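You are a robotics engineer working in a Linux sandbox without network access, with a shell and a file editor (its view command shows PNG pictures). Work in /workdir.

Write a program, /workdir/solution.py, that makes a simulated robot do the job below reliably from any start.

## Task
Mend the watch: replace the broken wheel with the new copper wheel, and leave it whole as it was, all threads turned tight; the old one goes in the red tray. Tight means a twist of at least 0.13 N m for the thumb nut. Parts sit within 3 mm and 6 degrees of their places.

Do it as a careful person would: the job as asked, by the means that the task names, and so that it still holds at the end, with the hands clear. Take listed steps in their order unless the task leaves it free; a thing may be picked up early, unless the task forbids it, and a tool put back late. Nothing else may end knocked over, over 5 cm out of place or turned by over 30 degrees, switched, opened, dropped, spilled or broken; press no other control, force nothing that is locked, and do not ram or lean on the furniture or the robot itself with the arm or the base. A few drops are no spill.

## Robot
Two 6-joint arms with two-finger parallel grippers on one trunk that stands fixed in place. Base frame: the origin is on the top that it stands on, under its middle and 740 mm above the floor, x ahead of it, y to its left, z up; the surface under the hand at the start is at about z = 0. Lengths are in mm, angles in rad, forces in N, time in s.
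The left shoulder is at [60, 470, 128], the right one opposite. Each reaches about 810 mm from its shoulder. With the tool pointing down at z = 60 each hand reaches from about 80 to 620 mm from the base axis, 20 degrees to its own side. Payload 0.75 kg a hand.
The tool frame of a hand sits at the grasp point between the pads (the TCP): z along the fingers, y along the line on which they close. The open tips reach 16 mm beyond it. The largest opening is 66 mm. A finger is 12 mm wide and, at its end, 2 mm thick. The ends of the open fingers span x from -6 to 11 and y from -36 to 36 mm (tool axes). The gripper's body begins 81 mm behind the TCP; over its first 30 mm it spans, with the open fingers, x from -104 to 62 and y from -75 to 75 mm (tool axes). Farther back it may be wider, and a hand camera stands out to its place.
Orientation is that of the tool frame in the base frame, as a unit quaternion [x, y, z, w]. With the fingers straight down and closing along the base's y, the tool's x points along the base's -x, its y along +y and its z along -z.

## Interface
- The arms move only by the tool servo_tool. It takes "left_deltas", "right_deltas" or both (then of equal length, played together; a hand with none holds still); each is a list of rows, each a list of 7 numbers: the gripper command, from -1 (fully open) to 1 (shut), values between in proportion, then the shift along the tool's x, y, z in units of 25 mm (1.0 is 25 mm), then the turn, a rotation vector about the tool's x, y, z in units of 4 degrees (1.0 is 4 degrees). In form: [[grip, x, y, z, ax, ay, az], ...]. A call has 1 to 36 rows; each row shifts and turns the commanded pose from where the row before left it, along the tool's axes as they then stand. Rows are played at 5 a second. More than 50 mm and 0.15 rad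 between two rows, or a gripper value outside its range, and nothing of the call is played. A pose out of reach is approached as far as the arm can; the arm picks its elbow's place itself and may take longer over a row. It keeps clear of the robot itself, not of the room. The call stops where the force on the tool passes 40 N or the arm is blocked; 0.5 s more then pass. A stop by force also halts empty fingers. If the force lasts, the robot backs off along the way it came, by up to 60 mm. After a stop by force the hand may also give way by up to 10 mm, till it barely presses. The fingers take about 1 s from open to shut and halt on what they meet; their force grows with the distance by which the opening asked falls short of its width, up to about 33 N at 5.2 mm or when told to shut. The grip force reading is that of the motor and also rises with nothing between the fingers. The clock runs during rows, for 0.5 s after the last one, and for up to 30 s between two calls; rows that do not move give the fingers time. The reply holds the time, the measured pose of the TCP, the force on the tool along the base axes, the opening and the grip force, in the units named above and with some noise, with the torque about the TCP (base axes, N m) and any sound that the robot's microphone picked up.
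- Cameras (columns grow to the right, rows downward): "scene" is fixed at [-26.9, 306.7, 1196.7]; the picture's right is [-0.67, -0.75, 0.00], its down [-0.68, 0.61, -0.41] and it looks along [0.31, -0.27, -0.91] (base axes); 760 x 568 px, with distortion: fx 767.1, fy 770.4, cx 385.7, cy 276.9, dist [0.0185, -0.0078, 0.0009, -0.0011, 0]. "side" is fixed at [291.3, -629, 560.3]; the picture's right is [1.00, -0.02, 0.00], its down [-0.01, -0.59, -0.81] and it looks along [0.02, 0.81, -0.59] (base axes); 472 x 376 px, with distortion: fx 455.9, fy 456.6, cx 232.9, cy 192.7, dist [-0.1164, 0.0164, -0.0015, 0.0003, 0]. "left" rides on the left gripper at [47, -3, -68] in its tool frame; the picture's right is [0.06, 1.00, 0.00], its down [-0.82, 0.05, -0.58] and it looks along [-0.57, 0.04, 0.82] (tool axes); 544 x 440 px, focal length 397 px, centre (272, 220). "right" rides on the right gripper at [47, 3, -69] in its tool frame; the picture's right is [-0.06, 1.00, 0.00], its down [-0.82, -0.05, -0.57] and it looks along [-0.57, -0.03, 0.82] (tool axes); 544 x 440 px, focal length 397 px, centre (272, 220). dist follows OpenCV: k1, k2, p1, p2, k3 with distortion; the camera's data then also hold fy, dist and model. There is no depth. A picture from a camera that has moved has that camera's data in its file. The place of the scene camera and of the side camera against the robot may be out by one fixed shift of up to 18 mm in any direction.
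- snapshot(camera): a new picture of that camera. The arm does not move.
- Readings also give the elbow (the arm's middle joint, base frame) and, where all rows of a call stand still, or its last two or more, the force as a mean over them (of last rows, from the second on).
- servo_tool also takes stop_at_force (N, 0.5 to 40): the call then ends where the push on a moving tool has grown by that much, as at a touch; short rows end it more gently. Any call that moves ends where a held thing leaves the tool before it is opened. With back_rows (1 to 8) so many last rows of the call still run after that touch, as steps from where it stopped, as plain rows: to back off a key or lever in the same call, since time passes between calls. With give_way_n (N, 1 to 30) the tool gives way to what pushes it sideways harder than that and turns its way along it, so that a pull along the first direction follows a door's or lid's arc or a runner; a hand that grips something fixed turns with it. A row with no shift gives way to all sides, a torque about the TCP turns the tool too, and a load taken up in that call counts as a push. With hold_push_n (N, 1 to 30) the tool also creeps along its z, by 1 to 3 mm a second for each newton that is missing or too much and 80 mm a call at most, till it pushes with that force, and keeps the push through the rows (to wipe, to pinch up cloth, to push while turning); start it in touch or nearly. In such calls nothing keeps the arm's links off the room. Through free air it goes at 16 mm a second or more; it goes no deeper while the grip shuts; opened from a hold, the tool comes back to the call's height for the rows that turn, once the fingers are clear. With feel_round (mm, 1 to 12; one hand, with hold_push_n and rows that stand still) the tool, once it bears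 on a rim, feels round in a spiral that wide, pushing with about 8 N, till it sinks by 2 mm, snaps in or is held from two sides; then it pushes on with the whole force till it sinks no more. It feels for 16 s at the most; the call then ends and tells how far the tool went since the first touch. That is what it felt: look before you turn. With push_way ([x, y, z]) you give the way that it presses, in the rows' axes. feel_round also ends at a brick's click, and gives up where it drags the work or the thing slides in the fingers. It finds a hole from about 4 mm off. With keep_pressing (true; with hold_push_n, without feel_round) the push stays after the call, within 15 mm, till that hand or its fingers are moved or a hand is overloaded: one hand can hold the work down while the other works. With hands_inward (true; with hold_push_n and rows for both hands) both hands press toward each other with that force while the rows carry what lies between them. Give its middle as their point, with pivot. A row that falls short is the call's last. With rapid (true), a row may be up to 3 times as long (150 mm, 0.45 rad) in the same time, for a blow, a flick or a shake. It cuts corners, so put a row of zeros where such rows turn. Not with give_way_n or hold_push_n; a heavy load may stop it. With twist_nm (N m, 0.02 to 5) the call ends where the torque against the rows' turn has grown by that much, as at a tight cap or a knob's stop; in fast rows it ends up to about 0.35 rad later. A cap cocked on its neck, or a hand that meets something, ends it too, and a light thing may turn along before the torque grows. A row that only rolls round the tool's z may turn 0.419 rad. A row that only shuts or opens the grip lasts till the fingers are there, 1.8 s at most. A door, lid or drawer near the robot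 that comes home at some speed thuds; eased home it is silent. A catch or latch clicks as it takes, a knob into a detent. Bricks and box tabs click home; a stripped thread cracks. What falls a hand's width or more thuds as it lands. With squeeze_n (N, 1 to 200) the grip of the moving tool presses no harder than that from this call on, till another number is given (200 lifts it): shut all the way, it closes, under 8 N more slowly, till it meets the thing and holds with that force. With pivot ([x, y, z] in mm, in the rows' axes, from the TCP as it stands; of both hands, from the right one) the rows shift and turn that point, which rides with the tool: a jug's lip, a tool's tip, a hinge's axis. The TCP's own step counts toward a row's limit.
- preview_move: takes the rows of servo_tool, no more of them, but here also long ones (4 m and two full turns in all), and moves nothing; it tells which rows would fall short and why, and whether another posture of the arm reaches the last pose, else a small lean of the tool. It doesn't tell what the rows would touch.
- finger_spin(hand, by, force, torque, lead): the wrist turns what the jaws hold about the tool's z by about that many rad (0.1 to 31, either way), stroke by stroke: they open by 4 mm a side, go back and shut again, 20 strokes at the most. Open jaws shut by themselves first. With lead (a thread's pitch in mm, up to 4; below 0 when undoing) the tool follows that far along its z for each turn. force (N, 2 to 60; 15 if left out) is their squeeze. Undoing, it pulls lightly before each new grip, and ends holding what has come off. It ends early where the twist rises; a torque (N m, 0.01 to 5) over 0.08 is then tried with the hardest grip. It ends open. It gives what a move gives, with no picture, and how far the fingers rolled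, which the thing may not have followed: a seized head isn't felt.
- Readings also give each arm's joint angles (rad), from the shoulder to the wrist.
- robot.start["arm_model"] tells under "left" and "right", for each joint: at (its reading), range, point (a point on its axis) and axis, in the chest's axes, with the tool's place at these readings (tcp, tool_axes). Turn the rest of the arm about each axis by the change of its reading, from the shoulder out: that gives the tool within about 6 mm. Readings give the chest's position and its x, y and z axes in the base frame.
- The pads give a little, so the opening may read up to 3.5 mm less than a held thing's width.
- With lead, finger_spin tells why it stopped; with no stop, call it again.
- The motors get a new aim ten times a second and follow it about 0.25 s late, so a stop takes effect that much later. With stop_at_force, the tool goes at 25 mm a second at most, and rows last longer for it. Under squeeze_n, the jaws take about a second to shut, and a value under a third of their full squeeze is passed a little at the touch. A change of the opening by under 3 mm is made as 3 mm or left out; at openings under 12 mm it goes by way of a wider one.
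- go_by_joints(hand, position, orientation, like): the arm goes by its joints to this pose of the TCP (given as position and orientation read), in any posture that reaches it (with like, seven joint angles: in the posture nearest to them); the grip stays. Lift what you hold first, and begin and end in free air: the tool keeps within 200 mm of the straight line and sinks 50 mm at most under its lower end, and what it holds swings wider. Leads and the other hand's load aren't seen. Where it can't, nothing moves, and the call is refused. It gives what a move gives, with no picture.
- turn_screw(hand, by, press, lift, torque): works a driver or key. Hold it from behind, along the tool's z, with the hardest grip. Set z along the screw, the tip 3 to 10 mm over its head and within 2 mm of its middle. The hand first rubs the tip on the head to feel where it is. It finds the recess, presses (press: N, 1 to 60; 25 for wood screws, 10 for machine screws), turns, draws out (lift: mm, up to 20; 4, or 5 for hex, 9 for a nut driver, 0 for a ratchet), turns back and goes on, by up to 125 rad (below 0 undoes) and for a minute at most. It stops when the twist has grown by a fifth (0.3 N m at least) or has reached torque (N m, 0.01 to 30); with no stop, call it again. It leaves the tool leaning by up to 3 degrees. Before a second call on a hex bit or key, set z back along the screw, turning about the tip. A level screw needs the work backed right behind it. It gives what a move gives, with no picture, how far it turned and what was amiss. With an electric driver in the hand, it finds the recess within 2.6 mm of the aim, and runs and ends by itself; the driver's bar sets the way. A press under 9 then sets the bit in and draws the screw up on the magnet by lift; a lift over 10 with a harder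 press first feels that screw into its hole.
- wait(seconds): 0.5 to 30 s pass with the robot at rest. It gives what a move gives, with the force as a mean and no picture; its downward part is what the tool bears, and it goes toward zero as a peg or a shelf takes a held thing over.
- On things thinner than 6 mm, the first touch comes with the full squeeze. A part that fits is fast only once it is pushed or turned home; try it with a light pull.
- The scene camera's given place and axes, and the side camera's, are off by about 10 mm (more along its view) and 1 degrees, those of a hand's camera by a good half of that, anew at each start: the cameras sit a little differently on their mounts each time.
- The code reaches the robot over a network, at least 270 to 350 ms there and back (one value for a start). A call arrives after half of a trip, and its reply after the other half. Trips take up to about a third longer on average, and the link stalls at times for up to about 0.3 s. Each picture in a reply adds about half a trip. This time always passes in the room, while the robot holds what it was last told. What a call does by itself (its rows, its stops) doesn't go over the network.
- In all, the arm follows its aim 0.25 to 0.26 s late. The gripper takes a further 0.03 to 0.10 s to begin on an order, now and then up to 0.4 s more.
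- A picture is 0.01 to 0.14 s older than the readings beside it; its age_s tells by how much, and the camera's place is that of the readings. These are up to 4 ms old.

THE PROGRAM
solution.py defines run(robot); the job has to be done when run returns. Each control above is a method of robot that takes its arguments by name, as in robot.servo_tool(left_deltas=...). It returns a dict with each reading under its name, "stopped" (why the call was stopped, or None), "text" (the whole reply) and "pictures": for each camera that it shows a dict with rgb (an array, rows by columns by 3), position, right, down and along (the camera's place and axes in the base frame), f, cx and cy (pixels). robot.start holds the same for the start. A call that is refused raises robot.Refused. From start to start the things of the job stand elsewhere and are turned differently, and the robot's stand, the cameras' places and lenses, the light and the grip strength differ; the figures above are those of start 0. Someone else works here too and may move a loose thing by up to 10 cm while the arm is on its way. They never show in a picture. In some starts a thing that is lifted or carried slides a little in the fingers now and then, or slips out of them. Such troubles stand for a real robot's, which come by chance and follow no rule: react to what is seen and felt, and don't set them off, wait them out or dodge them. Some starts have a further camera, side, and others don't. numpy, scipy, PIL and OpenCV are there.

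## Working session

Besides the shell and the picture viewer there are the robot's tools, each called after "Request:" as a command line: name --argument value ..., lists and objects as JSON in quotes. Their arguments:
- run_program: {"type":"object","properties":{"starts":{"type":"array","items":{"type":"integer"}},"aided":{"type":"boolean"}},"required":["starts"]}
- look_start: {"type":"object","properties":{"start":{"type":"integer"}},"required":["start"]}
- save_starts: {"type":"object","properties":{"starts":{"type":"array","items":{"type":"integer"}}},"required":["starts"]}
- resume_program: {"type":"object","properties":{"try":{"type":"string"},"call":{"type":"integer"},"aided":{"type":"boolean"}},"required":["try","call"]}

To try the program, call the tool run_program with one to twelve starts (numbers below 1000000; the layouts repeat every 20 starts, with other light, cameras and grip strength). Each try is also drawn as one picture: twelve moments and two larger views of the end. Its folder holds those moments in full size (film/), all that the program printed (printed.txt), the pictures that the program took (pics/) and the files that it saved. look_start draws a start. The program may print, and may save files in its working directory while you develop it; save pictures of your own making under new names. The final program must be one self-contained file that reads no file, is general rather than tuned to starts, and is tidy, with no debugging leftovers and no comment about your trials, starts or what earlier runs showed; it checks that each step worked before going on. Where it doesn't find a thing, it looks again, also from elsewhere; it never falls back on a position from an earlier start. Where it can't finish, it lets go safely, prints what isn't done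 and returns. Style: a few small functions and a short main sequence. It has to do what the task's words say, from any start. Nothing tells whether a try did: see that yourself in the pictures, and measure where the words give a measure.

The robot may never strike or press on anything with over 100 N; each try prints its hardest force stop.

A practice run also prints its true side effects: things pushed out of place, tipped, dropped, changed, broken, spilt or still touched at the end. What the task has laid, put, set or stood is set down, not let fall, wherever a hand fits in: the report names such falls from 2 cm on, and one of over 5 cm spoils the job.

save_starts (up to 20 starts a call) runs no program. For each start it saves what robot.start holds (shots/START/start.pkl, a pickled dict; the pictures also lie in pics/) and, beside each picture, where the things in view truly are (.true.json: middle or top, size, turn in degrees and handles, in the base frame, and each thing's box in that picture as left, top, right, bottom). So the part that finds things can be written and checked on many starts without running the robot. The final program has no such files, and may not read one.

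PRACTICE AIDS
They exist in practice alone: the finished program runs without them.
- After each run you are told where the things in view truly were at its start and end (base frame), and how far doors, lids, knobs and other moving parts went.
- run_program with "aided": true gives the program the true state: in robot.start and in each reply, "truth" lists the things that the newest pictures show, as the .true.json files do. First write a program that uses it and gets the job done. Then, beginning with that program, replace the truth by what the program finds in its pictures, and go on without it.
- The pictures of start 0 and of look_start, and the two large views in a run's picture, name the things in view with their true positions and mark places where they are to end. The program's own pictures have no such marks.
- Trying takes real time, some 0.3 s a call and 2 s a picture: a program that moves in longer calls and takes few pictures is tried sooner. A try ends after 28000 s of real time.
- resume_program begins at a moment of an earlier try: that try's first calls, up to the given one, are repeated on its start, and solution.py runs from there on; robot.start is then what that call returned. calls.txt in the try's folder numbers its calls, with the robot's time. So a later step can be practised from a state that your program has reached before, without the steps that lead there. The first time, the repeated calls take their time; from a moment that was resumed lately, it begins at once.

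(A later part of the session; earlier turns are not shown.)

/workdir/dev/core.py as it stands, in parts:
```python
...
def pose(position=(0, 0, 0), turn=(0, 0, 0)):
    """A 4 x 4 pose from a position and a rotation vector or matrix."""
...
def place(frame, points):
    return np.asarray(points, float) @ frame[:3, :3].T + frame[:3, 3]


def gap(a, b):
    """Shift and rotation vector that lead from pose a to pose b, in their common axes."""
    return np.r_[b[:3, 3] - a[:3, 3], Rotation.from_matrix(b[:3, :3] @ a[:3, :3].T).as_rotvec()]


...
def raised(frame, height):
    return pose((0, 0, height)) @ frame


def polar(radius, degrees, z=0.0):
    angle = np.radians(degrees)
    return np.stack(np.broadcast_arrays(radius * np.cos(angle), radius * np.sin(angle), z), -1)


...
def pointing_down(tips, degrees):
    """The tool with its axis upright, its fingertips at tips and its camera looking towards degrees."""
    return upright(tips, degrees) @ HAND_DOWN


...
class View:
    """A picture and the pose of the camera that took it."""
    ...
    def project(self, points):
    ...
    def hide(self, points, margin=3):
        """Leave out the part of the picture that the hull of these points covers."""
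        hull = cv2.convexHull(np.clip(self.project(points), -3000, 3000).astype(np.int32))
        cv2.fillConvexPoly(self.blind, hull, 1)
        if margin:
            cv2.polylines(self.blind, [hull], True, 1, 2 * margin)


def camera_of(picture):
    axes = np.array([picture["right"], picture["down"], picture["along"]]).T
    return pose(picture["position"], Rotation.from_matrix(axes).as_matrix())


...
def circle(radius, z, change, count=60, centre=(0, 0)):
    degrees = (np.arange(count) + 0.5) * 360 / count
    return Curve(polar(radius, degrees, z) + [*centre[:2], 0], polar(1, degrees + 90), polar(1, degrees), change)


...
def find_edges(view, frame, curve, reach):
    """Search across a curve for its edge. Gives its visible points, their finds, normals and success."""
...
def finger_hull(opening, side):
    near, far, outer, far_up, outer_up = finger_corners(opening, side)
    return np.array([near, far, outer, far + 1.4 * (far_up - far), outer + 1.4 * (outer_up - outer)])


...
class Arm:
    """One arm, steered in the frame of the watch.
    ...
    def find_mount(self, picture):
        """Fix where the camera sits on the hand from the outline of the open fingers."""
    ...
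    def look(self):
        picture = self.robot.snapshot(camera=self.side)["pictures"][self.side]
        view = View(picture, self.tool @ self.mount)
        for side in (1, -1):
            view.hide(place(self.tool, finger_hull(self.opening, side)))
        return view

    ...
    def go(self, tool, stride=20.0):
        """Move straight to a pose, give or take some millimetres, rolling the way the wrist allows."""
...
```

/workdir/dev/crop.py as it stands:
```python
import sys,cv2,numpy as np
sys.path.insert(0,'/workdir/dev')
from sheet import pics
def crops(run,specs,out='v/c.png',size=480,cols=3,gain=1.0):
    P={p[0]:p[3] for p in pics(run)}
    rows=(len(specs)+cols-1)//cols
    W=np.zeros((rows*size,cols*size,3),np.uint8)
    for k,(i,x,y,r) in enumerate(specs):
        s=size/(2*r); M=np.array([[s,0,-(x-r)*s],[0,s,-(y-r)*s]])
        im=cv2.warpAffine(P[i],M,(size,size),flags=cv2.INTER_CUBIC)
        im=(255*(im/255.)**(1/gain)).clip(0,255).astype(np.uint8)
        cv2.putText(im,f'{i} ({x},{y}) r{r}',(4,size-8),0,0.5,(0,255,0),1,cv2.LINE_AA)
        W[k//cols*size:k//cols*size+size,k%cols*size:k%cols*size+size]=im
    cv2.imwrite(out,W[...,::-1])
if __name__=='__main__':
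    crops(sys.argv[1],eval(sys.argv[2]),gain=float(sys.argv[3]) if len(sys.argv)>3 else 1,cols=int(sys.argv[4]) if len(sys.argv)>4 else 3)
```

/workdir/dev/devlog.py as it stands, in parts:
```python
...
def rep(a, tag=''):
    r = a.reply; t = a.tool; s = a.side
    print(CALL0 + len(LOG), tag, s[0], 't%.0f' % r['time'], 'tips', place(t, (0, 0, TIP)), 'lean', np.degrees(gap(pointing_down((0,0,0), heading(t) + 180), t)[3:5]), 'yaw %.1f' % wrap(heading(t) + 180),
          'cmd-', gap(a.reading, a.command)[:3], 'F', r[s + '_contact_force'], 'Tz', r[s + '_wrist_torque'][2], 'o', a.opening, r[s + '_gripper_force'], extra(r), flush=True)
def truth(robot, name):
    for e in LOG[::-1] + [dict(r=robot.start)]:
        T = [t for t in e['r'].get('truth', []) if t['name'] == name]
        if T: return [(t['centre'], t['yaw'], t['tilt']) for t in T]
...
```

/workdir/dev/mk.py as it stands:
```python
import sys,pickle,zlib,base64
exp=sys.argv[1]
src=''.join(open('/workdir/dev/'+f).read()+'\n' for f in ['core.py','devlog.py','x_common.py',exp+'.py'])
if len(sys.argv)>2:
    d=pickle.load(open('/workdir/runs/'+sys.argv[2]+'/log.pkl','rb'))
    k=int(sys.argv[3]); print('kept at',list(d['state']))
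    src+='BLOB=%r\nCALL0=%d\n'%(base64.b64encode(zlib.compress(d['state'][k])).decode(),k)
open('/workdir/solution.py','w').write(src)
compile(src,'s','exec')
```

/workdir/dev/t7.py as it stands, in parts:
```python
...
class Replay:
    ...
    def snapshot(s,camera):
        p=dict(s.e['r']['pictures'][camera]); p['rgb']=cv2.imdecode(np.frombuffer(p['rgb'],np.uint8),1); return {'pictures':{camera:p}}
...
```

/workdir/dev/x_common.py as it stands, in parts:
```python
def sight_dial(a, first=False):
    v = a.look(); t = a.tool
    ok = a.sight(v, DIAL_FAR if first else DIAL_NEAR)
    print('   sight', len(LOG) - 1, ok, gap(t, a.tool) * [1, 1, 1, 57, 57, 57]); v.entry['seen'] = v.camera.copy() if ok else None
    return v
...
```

View /workdir/v/s.png

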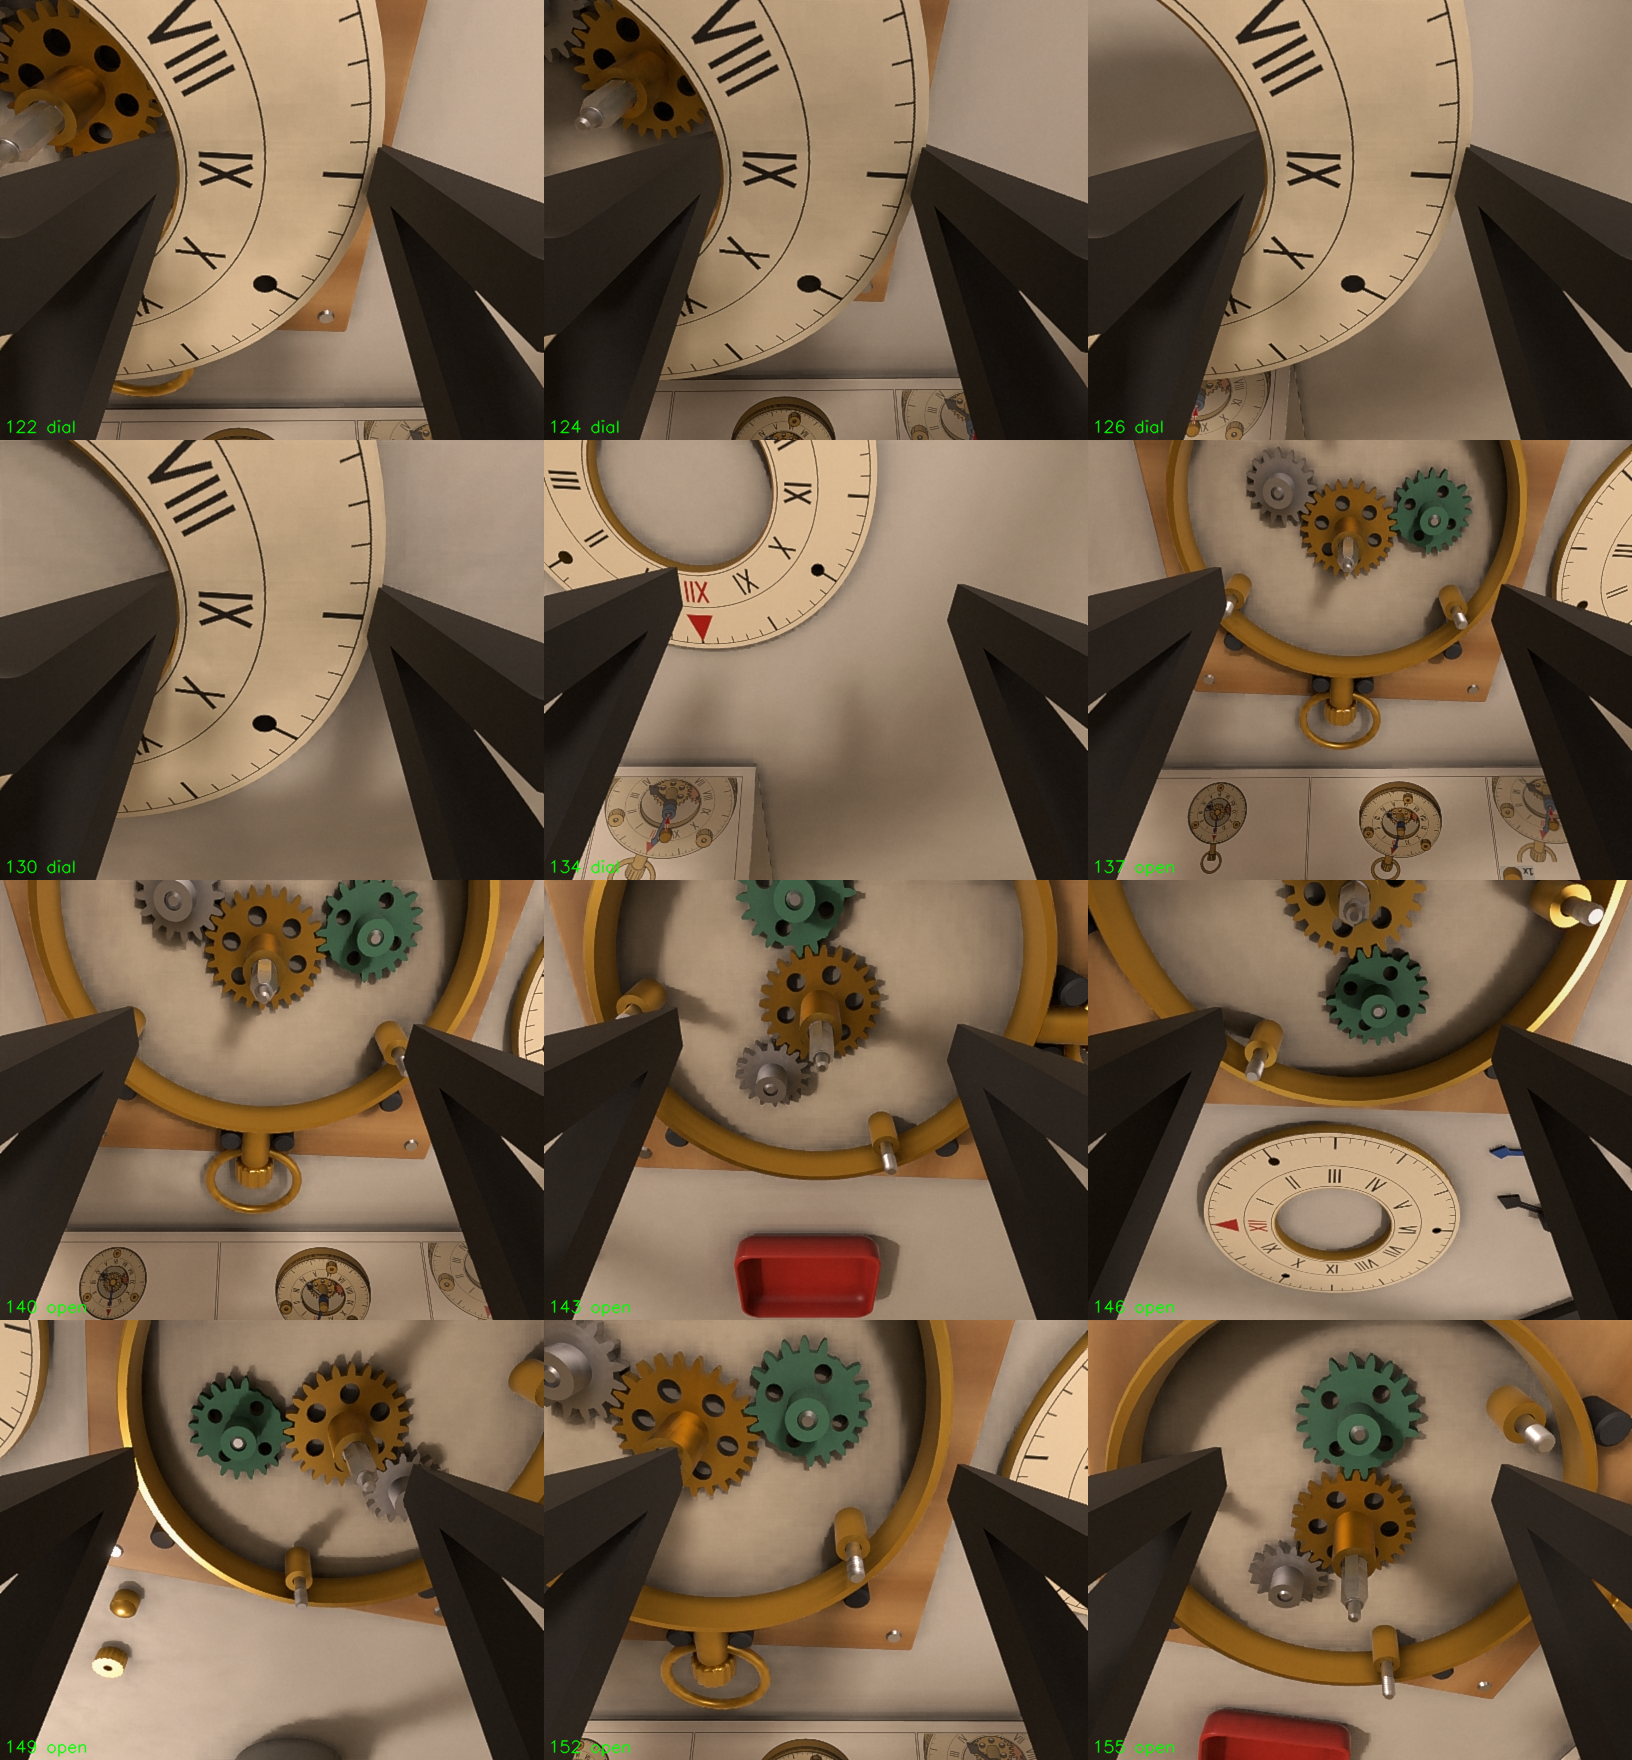

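```bash
cd /workdir; cat > dev/tools.py <<'EOF'
import sys,pickle; sys.path.insert(0,'/workdir/dev')
from core import *
np.set_printoptions(linewidth=220, suppress=True, precision=2)
_L={}
def load(run):
    if run not in _L: _L[run]=pickle.load(open(f'/workdir/runs/{run}/log.pkl','rb'))
    return _L[run]
def view(run,i,seen=True):
    e=load(run)['log'][i]; p=dict(next(iter(e['r']['pictures'].values()))); p['rgb']=cv2.imdecode(np.frombuffer(p['rgb'],np.uint8),1)
    v=View(p,e['camera']); v.e=e; v.tool=e['tool']
    for s in (1,-1): v.hide(place(e['tool'],finger_hull(e['opening'],s)))
    if seen and e.get('seen') is not None: v.tool=e['seen']@inv(e['camera'])@e['tool']; v.camera=e['seen']
    return v
def rect(v,c,z,r,size=600,gain=1.3,grid=5):
    u=(np.arange(size)-size/2+.5)*2*r/size
    P=np.stack([c[0]-u[:,None]+0*u[None],c[1]-u[None]+0*u[:,None],np.full((size,size),z)],-1)
    px=v.project(P).astype(np.float32)
    im=cv2.remap(v.rgb,px[...,0],px[...,1],cv2.INTER_CUBIC)
    im=(255*(im/255.)**(1/gain)).astype(np.uint8)
    if grid:
        for x in np.arange(-int(r/grid)*grid,r+.1,grid):
            for y in np.arange(-int(r/grid)*grid,r+.1,grid):
                cv2.circle(im,(int(size/2+x*size/2/r),int(size/2+y*size/2/r)),2 if x==0 and y==0 else 1,(0,255,255),-1)
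    return im
def overlay(v,frame,shape,scale=2,box=None,gain=1.3,dots=True):
    curves=shape(place(inv(frame),v.camera[:3,3])) if callable(shape) else shape
    im=(255*(v.rgb/255.)**(1/gain)).astype(np.uint8)
    x0,y0=0,0
    if box is not None:
        x0,y0=int(box[0]-box[2]),int(box[1]-box[2]); M=np.array([[1.,0,-x0],[0,1,-y0]]); im=cv2.warpAffine(im,M,(2*box[2],2*box[2]))
    im=cv2.resize(im,None,fx=scale,fy=scale,interpolation=cv2.INTER_CUBIC)
    for c in curves:
        pts,finds,nor,ok=find_edges(v,frame,c,1.5)
        if not len(pts): continue
        px=v.project(place(frame,pts))
        good=ok&(abs(((finds-px)*nor).sum(1))<1)
        for p,g in zip(px,good): cv2.circle(im,tuple(((p-[x0,y0]+.5)*scale*16-8).astype(int).tolist()),16,(0,255,0) if g else (255,0,255),-1,cv2.LINE_AA,4)
    return im
def save(ims,cols=3,name='v/c.png'):
    h=max(i.shape[0] for i in ims); w=max(i.shape[1] for i in ims); rows=(len(ims)+cols-1)//cols
    W=np.zeros((rows*h,cols*w,3),np.uint8)
    for k,im in enumerate(ims): W[k//cols*h:k//cols*h+im.shape[0],k%cols*w:k%cols*w+im.shape[1]]=im
    cv2.imwrite('/workdir/'+name,W[...,::-1])
EOF
python3 - <<'EOF'
import sys; sys.path.insert(0,'/workdir/dev')
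from tools import *
r='013_start0'; W=polar(44,104)
v1,v2,v3=view(r,152),view(r,155),view(r,143)
save([rect(v1,W,17,27,500),rect(v2,W,17,27,500),rect(v2,W,29,27,500),rect(v2,(0,0),17,32,500),rect(v3,(0,0),17,32,500),rect(view(r,140),(0,0),17,32,500)])
EOF
```

```text
(no output)
```

View /workdir/v/c.png

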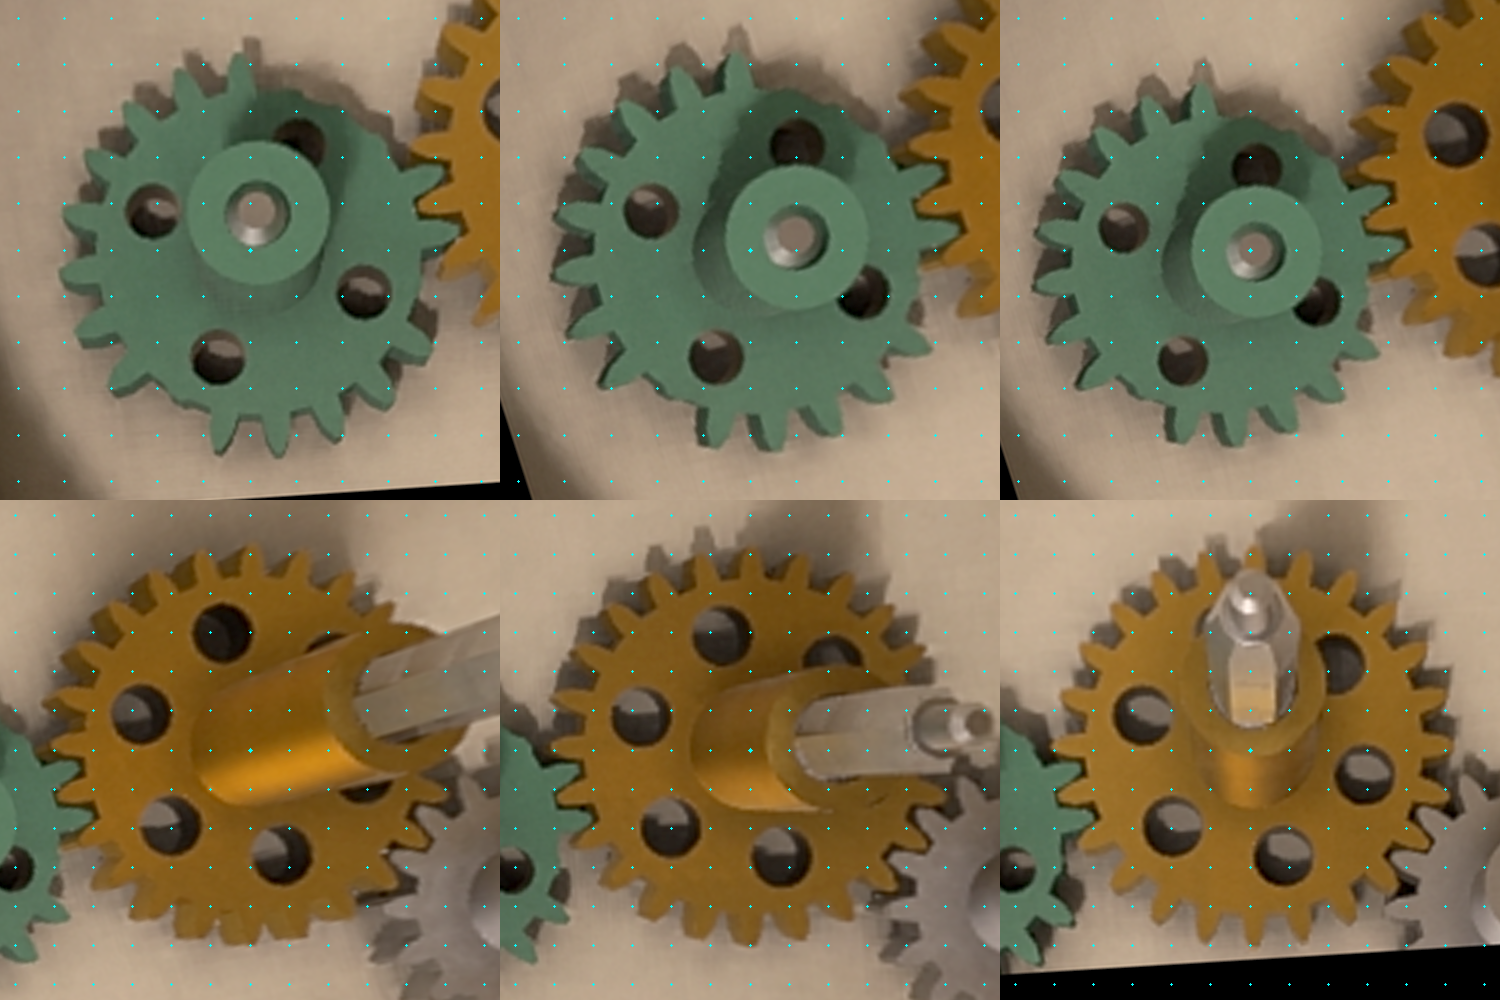

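```bash
cd /workdir; python3 dev/crop.py runs/013_start0 "[(155,440,110,100),(155,280,290,90),(152,300,230,90),(146,480,70,70),(143,480,140,70),(137,255,250,70)]" 1.3; python3 - <<'EOF'
import sys,json,glob; sys.path.insert(0,'/workdir/dev')
from tools import *
ims=[]
for i in range(20):
    for cam in ('right','side','scene'):
        T=json.load(open(glob.glob(f'shots/{i}/pics/*{cam}.true.json')[0]))
        T=T if isinstance(T,list) else T.get('things',T)
        for t in T:
            if t['name']=='copper wheel' and cam=='right':
                b=t['box']; im=cv2.imread(glob.glob(f'shots/{i}/pics/*{cam}.png')[0])[...,::-1]
                c=((b[0]+b[2])/2,(b[1]+b[3])/2); s=250/90
                ims.append(cv2.warpAffine(im,np.array([[s,0,125-c[0]*s],[0,s,125-c[1]*s]]),(250,250),flags=cv2.INTER_CUBIC)); print(i,t['centre'],t['yaw'])
save(ims,6,'v/s.png')
EOF
```

```text
Traceback (most recent call last):
  File "<stdin>", line 10, in <module>
KeyError: 'box'
```

View /workdir/v/c.png

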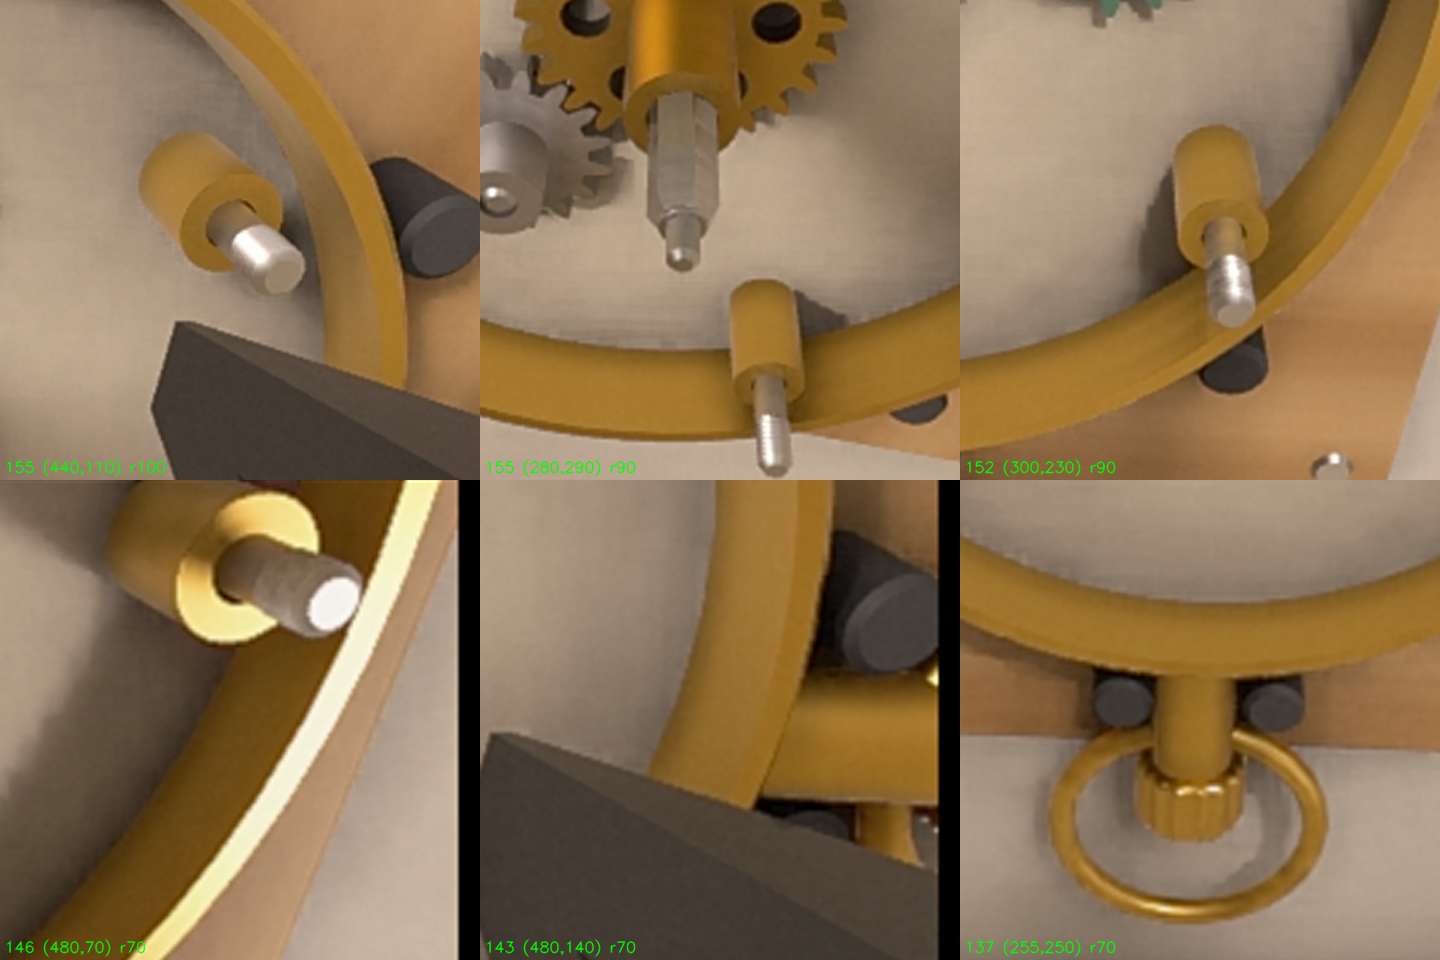

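View /workdir/v/s.png

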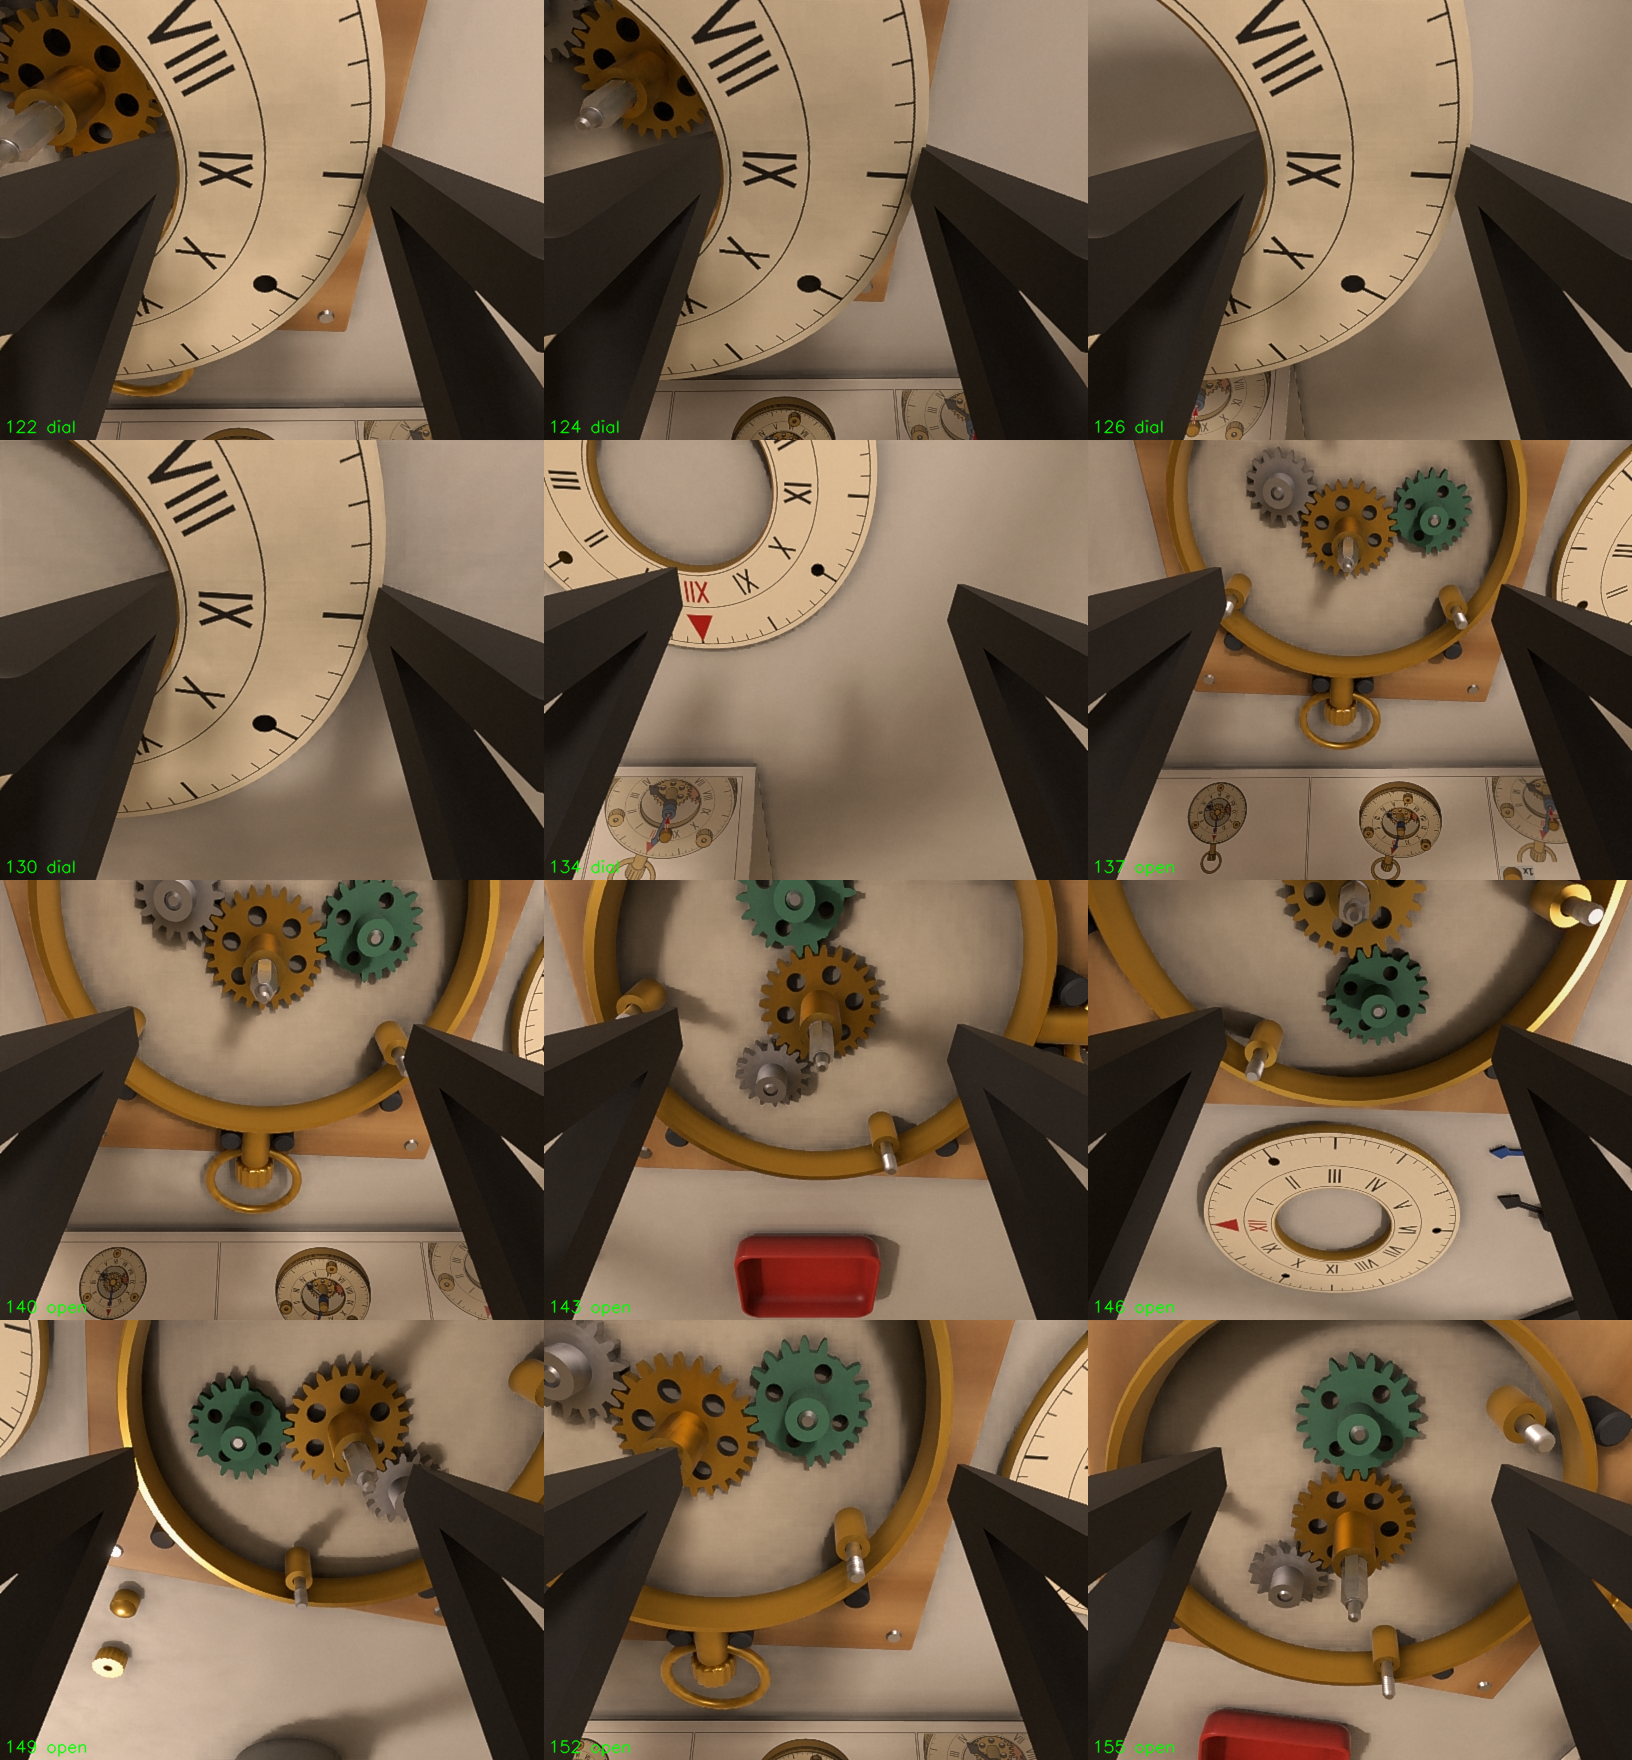

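```bash
cd /workdir; python3 - <<'EOF'
import sys,json,glob; sys.path.insert(0,'/workdir/dev')
from tools import *
ims=[];ims2=[]
for i in range(20):
    S=pickle.load(open(f'shots/{i}/start.pkl','rb'))
    ims.append(cv2.resize(S['pictures']['scene']['rgb'],(320,240),interpolation=cv2.INTER_AREA))
    T=json.load(open(glob.glob(f'shots/{i}/pics/*right.true.json')[0]))
    if i==0: print(str(T)[:400])
    T=T if isinstance(T,list) else T.get('things',T)
    for t in T:
        if t['name']=='copper wheel':
            p=S['pictures']['right']; v=View(p,camera_of(p)); c=v.project(np.array(t['centre'])); s=200/130
            ims2.append(cv2.warpAffine(p['rgb'],np.array([[s,0,100-c[0]*s],[0,s,100-c[1]*s]]),(200,200),flags=cv2.INTER_CUBIC))
save(ims,5,'v/s.png'); save(ims2,6,'v/c.png')
EOF
```

```text
{'time_s': 0.0, 'things': [{'name': 'brass centre wheel', 'centre': [318.0, 60.0, 27.0], 'size': [52.0, 52.0, 29.0], 'yaw': -90.0, 'tilt': 0, 'foot_top_z': [12.0, 41.0], 'box': [421, 24, 496, 98]}, {'name': 'copper wheel', 'centre': [145.0, -134.0, 9.0], 'size': [44.0, 44.0, 17.0], 'yaw': -156.0, 'tilt': 0, 'foot_top_z': [0.0, 17.0]}, {'name': 'small steel wheel', 'centre': [298.0, 25.0, 21.0], 's
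```

View /workdir/v/s.png

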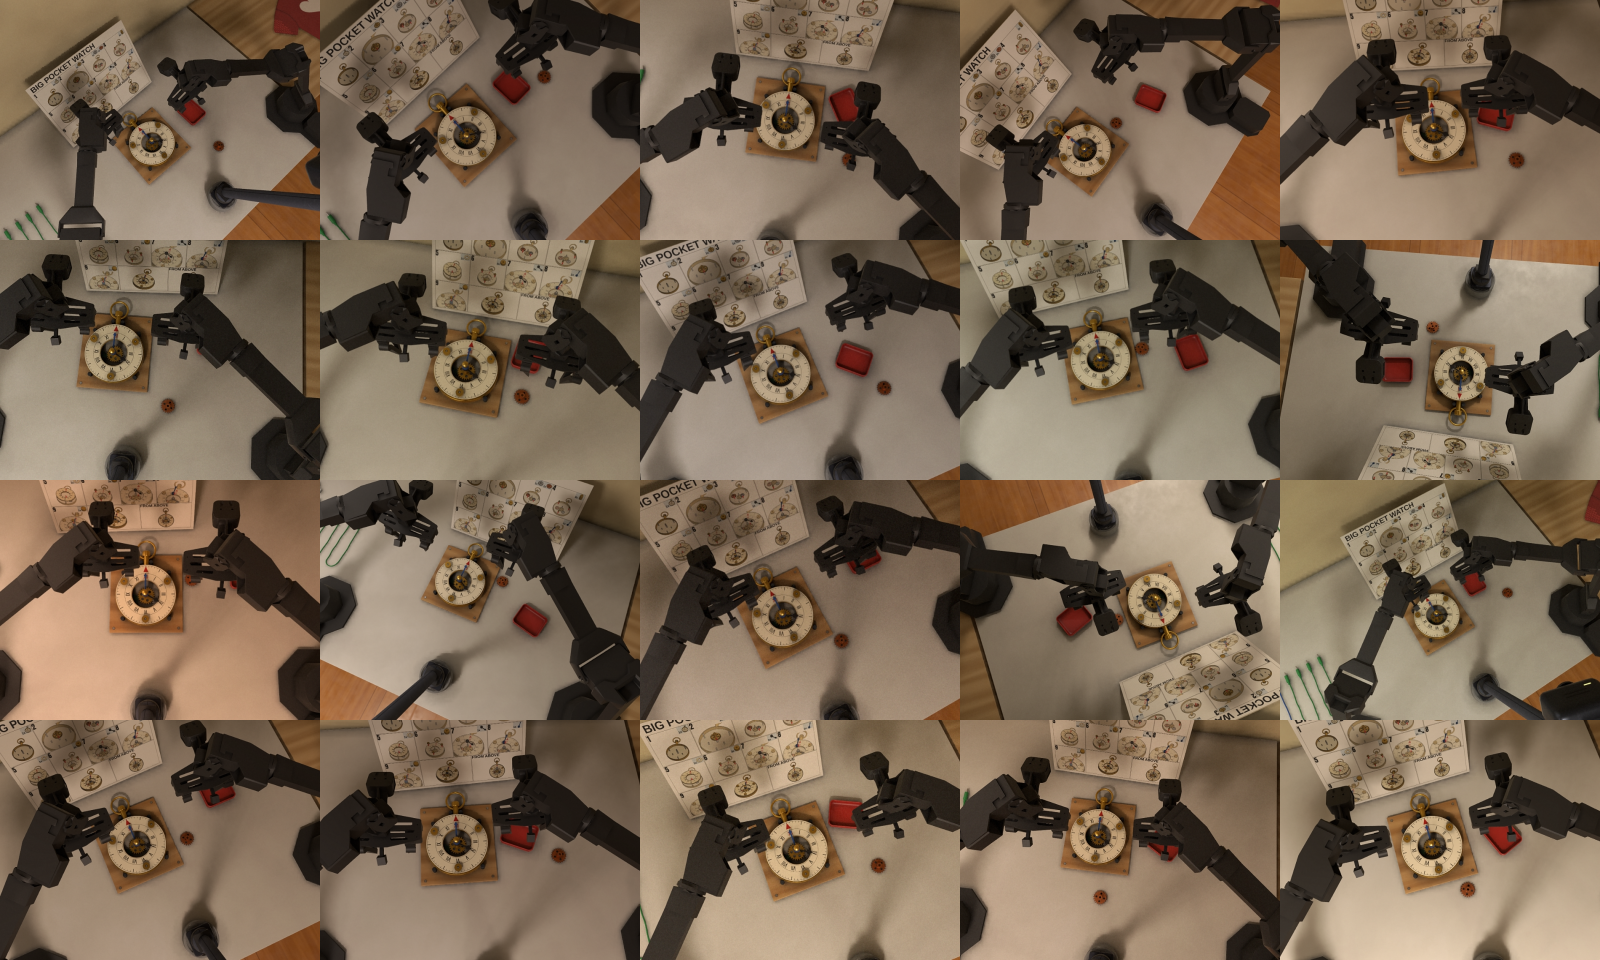

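```bash
cd /workdir; python3 - <<'EOF'
import sys,json,glob; sys.path.insert(0,'/workdir/dev')
from tools import *
for i in range(20):
    T={}
    for f in glob.glob(f'shots/{i}/pics/*.true.json'):
        for t in json.load(open(f))['things']: T[t['name']]=t
    g=lambda n:(T[n]['centre'][:2]+[T[n]['yaw']]) if n in T else None
    w=g('copper wheel'); t=g('red tray')
    print(i,g('dial ring')[:2],'wheel',w,w and int(np.hypot(w[0]-60,w[1]+470)),'tray',t,t and int(np.hypot(t[0]-60,t[1]+470)),'leaf',g('leaflet'))
EOF
cat > dev/e10.py <<'EOF'
def main(robot):
    c = truth(robot, 'dial ring')[0][0]; W = pose((c[0], c[1], 0))
    L, R = Arm(robot, 'left', W), Arm(robot, 'right', W)
    for a in (L, R): print(a.find_mount(robot.start['pictures'][a.side]), gap(a.given_mount, a.mount))
    rest = {L: inv(W) @ pointing_down((320, 500, 190), 0), R: inv(W) @ pointing_down((320, -500, 190), 0)}
    for a in (L, R): a.go(rest[a], 40); rep(a, 'rest'); robot.tag = 'rest'; a.look()
    robot.tag = 'scene'; robot.snapshot(camera='scene')
    for a, s in ((L, 1), (R, -1)):
        robot.tag = 'dial'
        a.go(pointing_down((-20, 55 * s, 130), -45 * s), 40); rep(a); sight_dial(a, True)
        a.go(pointing_down((-40, 40 * s, 95), 20 * s), 40); rep(a); sight_dial(a)
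        if a is L: a.go(rest[a], 40)
    for name, zs in (('copper wheel', (130, 45)), ('red tray', (130, 50))):
        for z in zs:
            robot.tag = name; t = truth(robot, name); print(name, t)
            if not t: continue
            p = np.array(t[0][0]) - W[:3, 3]
            a.go(pointing_down((p[0] - 10, p[1], z), 0), 30); rep(a); a.look(); print(truth(robot, name))
        a.go(raised(a.tool, 80))
    a.go(rest[a], 40); robot.tag = 'scene'; robot.snapshot(camera='scene')
EOF
python3 dev/mk.py e10
```

```text
0 [318.0, 60.0] wheel [145.0, -134.0, -156.0] 346 tray [321.0, -151.0, 2.0] 412 leaf [621.0, 91.0, -87.0]
1 [318.0, -40.0] wheel [295.0, -345.0, -26.0] 266 tray [342.0, -245.0, 4.0] 360 leaf [615.0, -65.0, -88.0]
2 [368.0, 10.0] wheel [278.0, -196.0, 112.0] 350 tray [437.0, -167.0, 30.0] 483 leaf [656.0, -17.0, -89.0]
3 [318.0, -40.0] wheel [292.0, -183.0, -106.0] 369 tray [243.0, -328.0, -168.0] 231 leaf [625.0, -24.0, -87.0]
4 [368.0, 60.0] wheel [270.0, -157.0, -91.0] 376 tray [404.0, -121.0, 68.0] 490 leaf [670.0, 55.0, -93.0]
5 [318.0, 60.0] wheel [175.0, -114.0, -162.0] 374 tray [378.0, -240.0, -90.0] 392 leaf [624.0, -31.0, -87.0]
6 [368.0, 60.0] wheel [331.0, -104.0, -159.0] 455 tray [455.0, -103.0, 171.0] 539 leaf [654.0, 1.0, -89.0]
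7 [318.0, 60.0] wheel [171.0, -212.0, 27.0] 280 tray [281.0, -163.0, -133.0] 378 leaf [607.0, 108.0, -88.0]
8 [368.0, 10.0] wheel [385.0, -121.0, 9.0] 476 tray [340.0, -261.0, -173.0] 349 leaf [675.0, 92.0, -87.0]
9 [318.0, -40.0] wheel [167.0, -148.0, -21.0] 339 tray [322.0, -250.0, 95.0] 342 leaf [611.0, -71.0, -93.0]
10 [318.0, 10.0] wheel [369.0, -126.0, 108.0] 462 tray [378.0, -290.0, -90.0] 365 leaf [617.0, 79.0, -88.0]
11 [318.0, 60.0] wheel [386.0, -75.0, 96.0] 512 tray [287.0, -215.0, -104.0] 341 leaf [608.0, -20.0, -90.0]
12 [318.0, 10.0] wheel [182.0, -109.0, 20.0] 381 tray [378.0, -290.0, -90.0] 365 leaf [616.0, 29.0, -91.0]
13 [318.0, 60.0] wheel [332.0, -76.0, -5.0] 478 tray [278.0, -206.0, -70.0] 342 leaf [609.0, 74.0, -88.0]
14 [318.0, 10.0] wheel [260.0, -285.0, -69.0] 272 tray [368.0, -187.0, -2.0] 418 leaf [608.0, -30.0, -89.0]
15 [318.0, 60.0] wheel [279.0, -90.0, -174.0] 438 tray [378.0, -240.0, -90.0] 392 leaf [628.0, 91.0, -88.0]
16 [368.0, 60.0] wheel [320.0, -231.0, -120.0] 353 tray [389.0, -122.0, -113.0] 478 leaf [661.0, 56.0, -88.0]
17 [368.0, 60.0] wheel [249.0, -147.0, -116.0] 374 tray [422.0, -115.0, 65.0] 507 leaf [663.0, 109.0, -91.0]
18 [368.0, 60.0] wheel [183.0, 30.0, -143.0] 514 tray [374.0, -155.0, 58.0] 444 leaf [677.0, 32.0, -92.0]
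19 [368.0, 60.0] wheel [224.0, -6.0, 107.0] 492 tray [347.0, -146.0, 23.0] 432 leaf [659.0, 97.0, -89.0]
```

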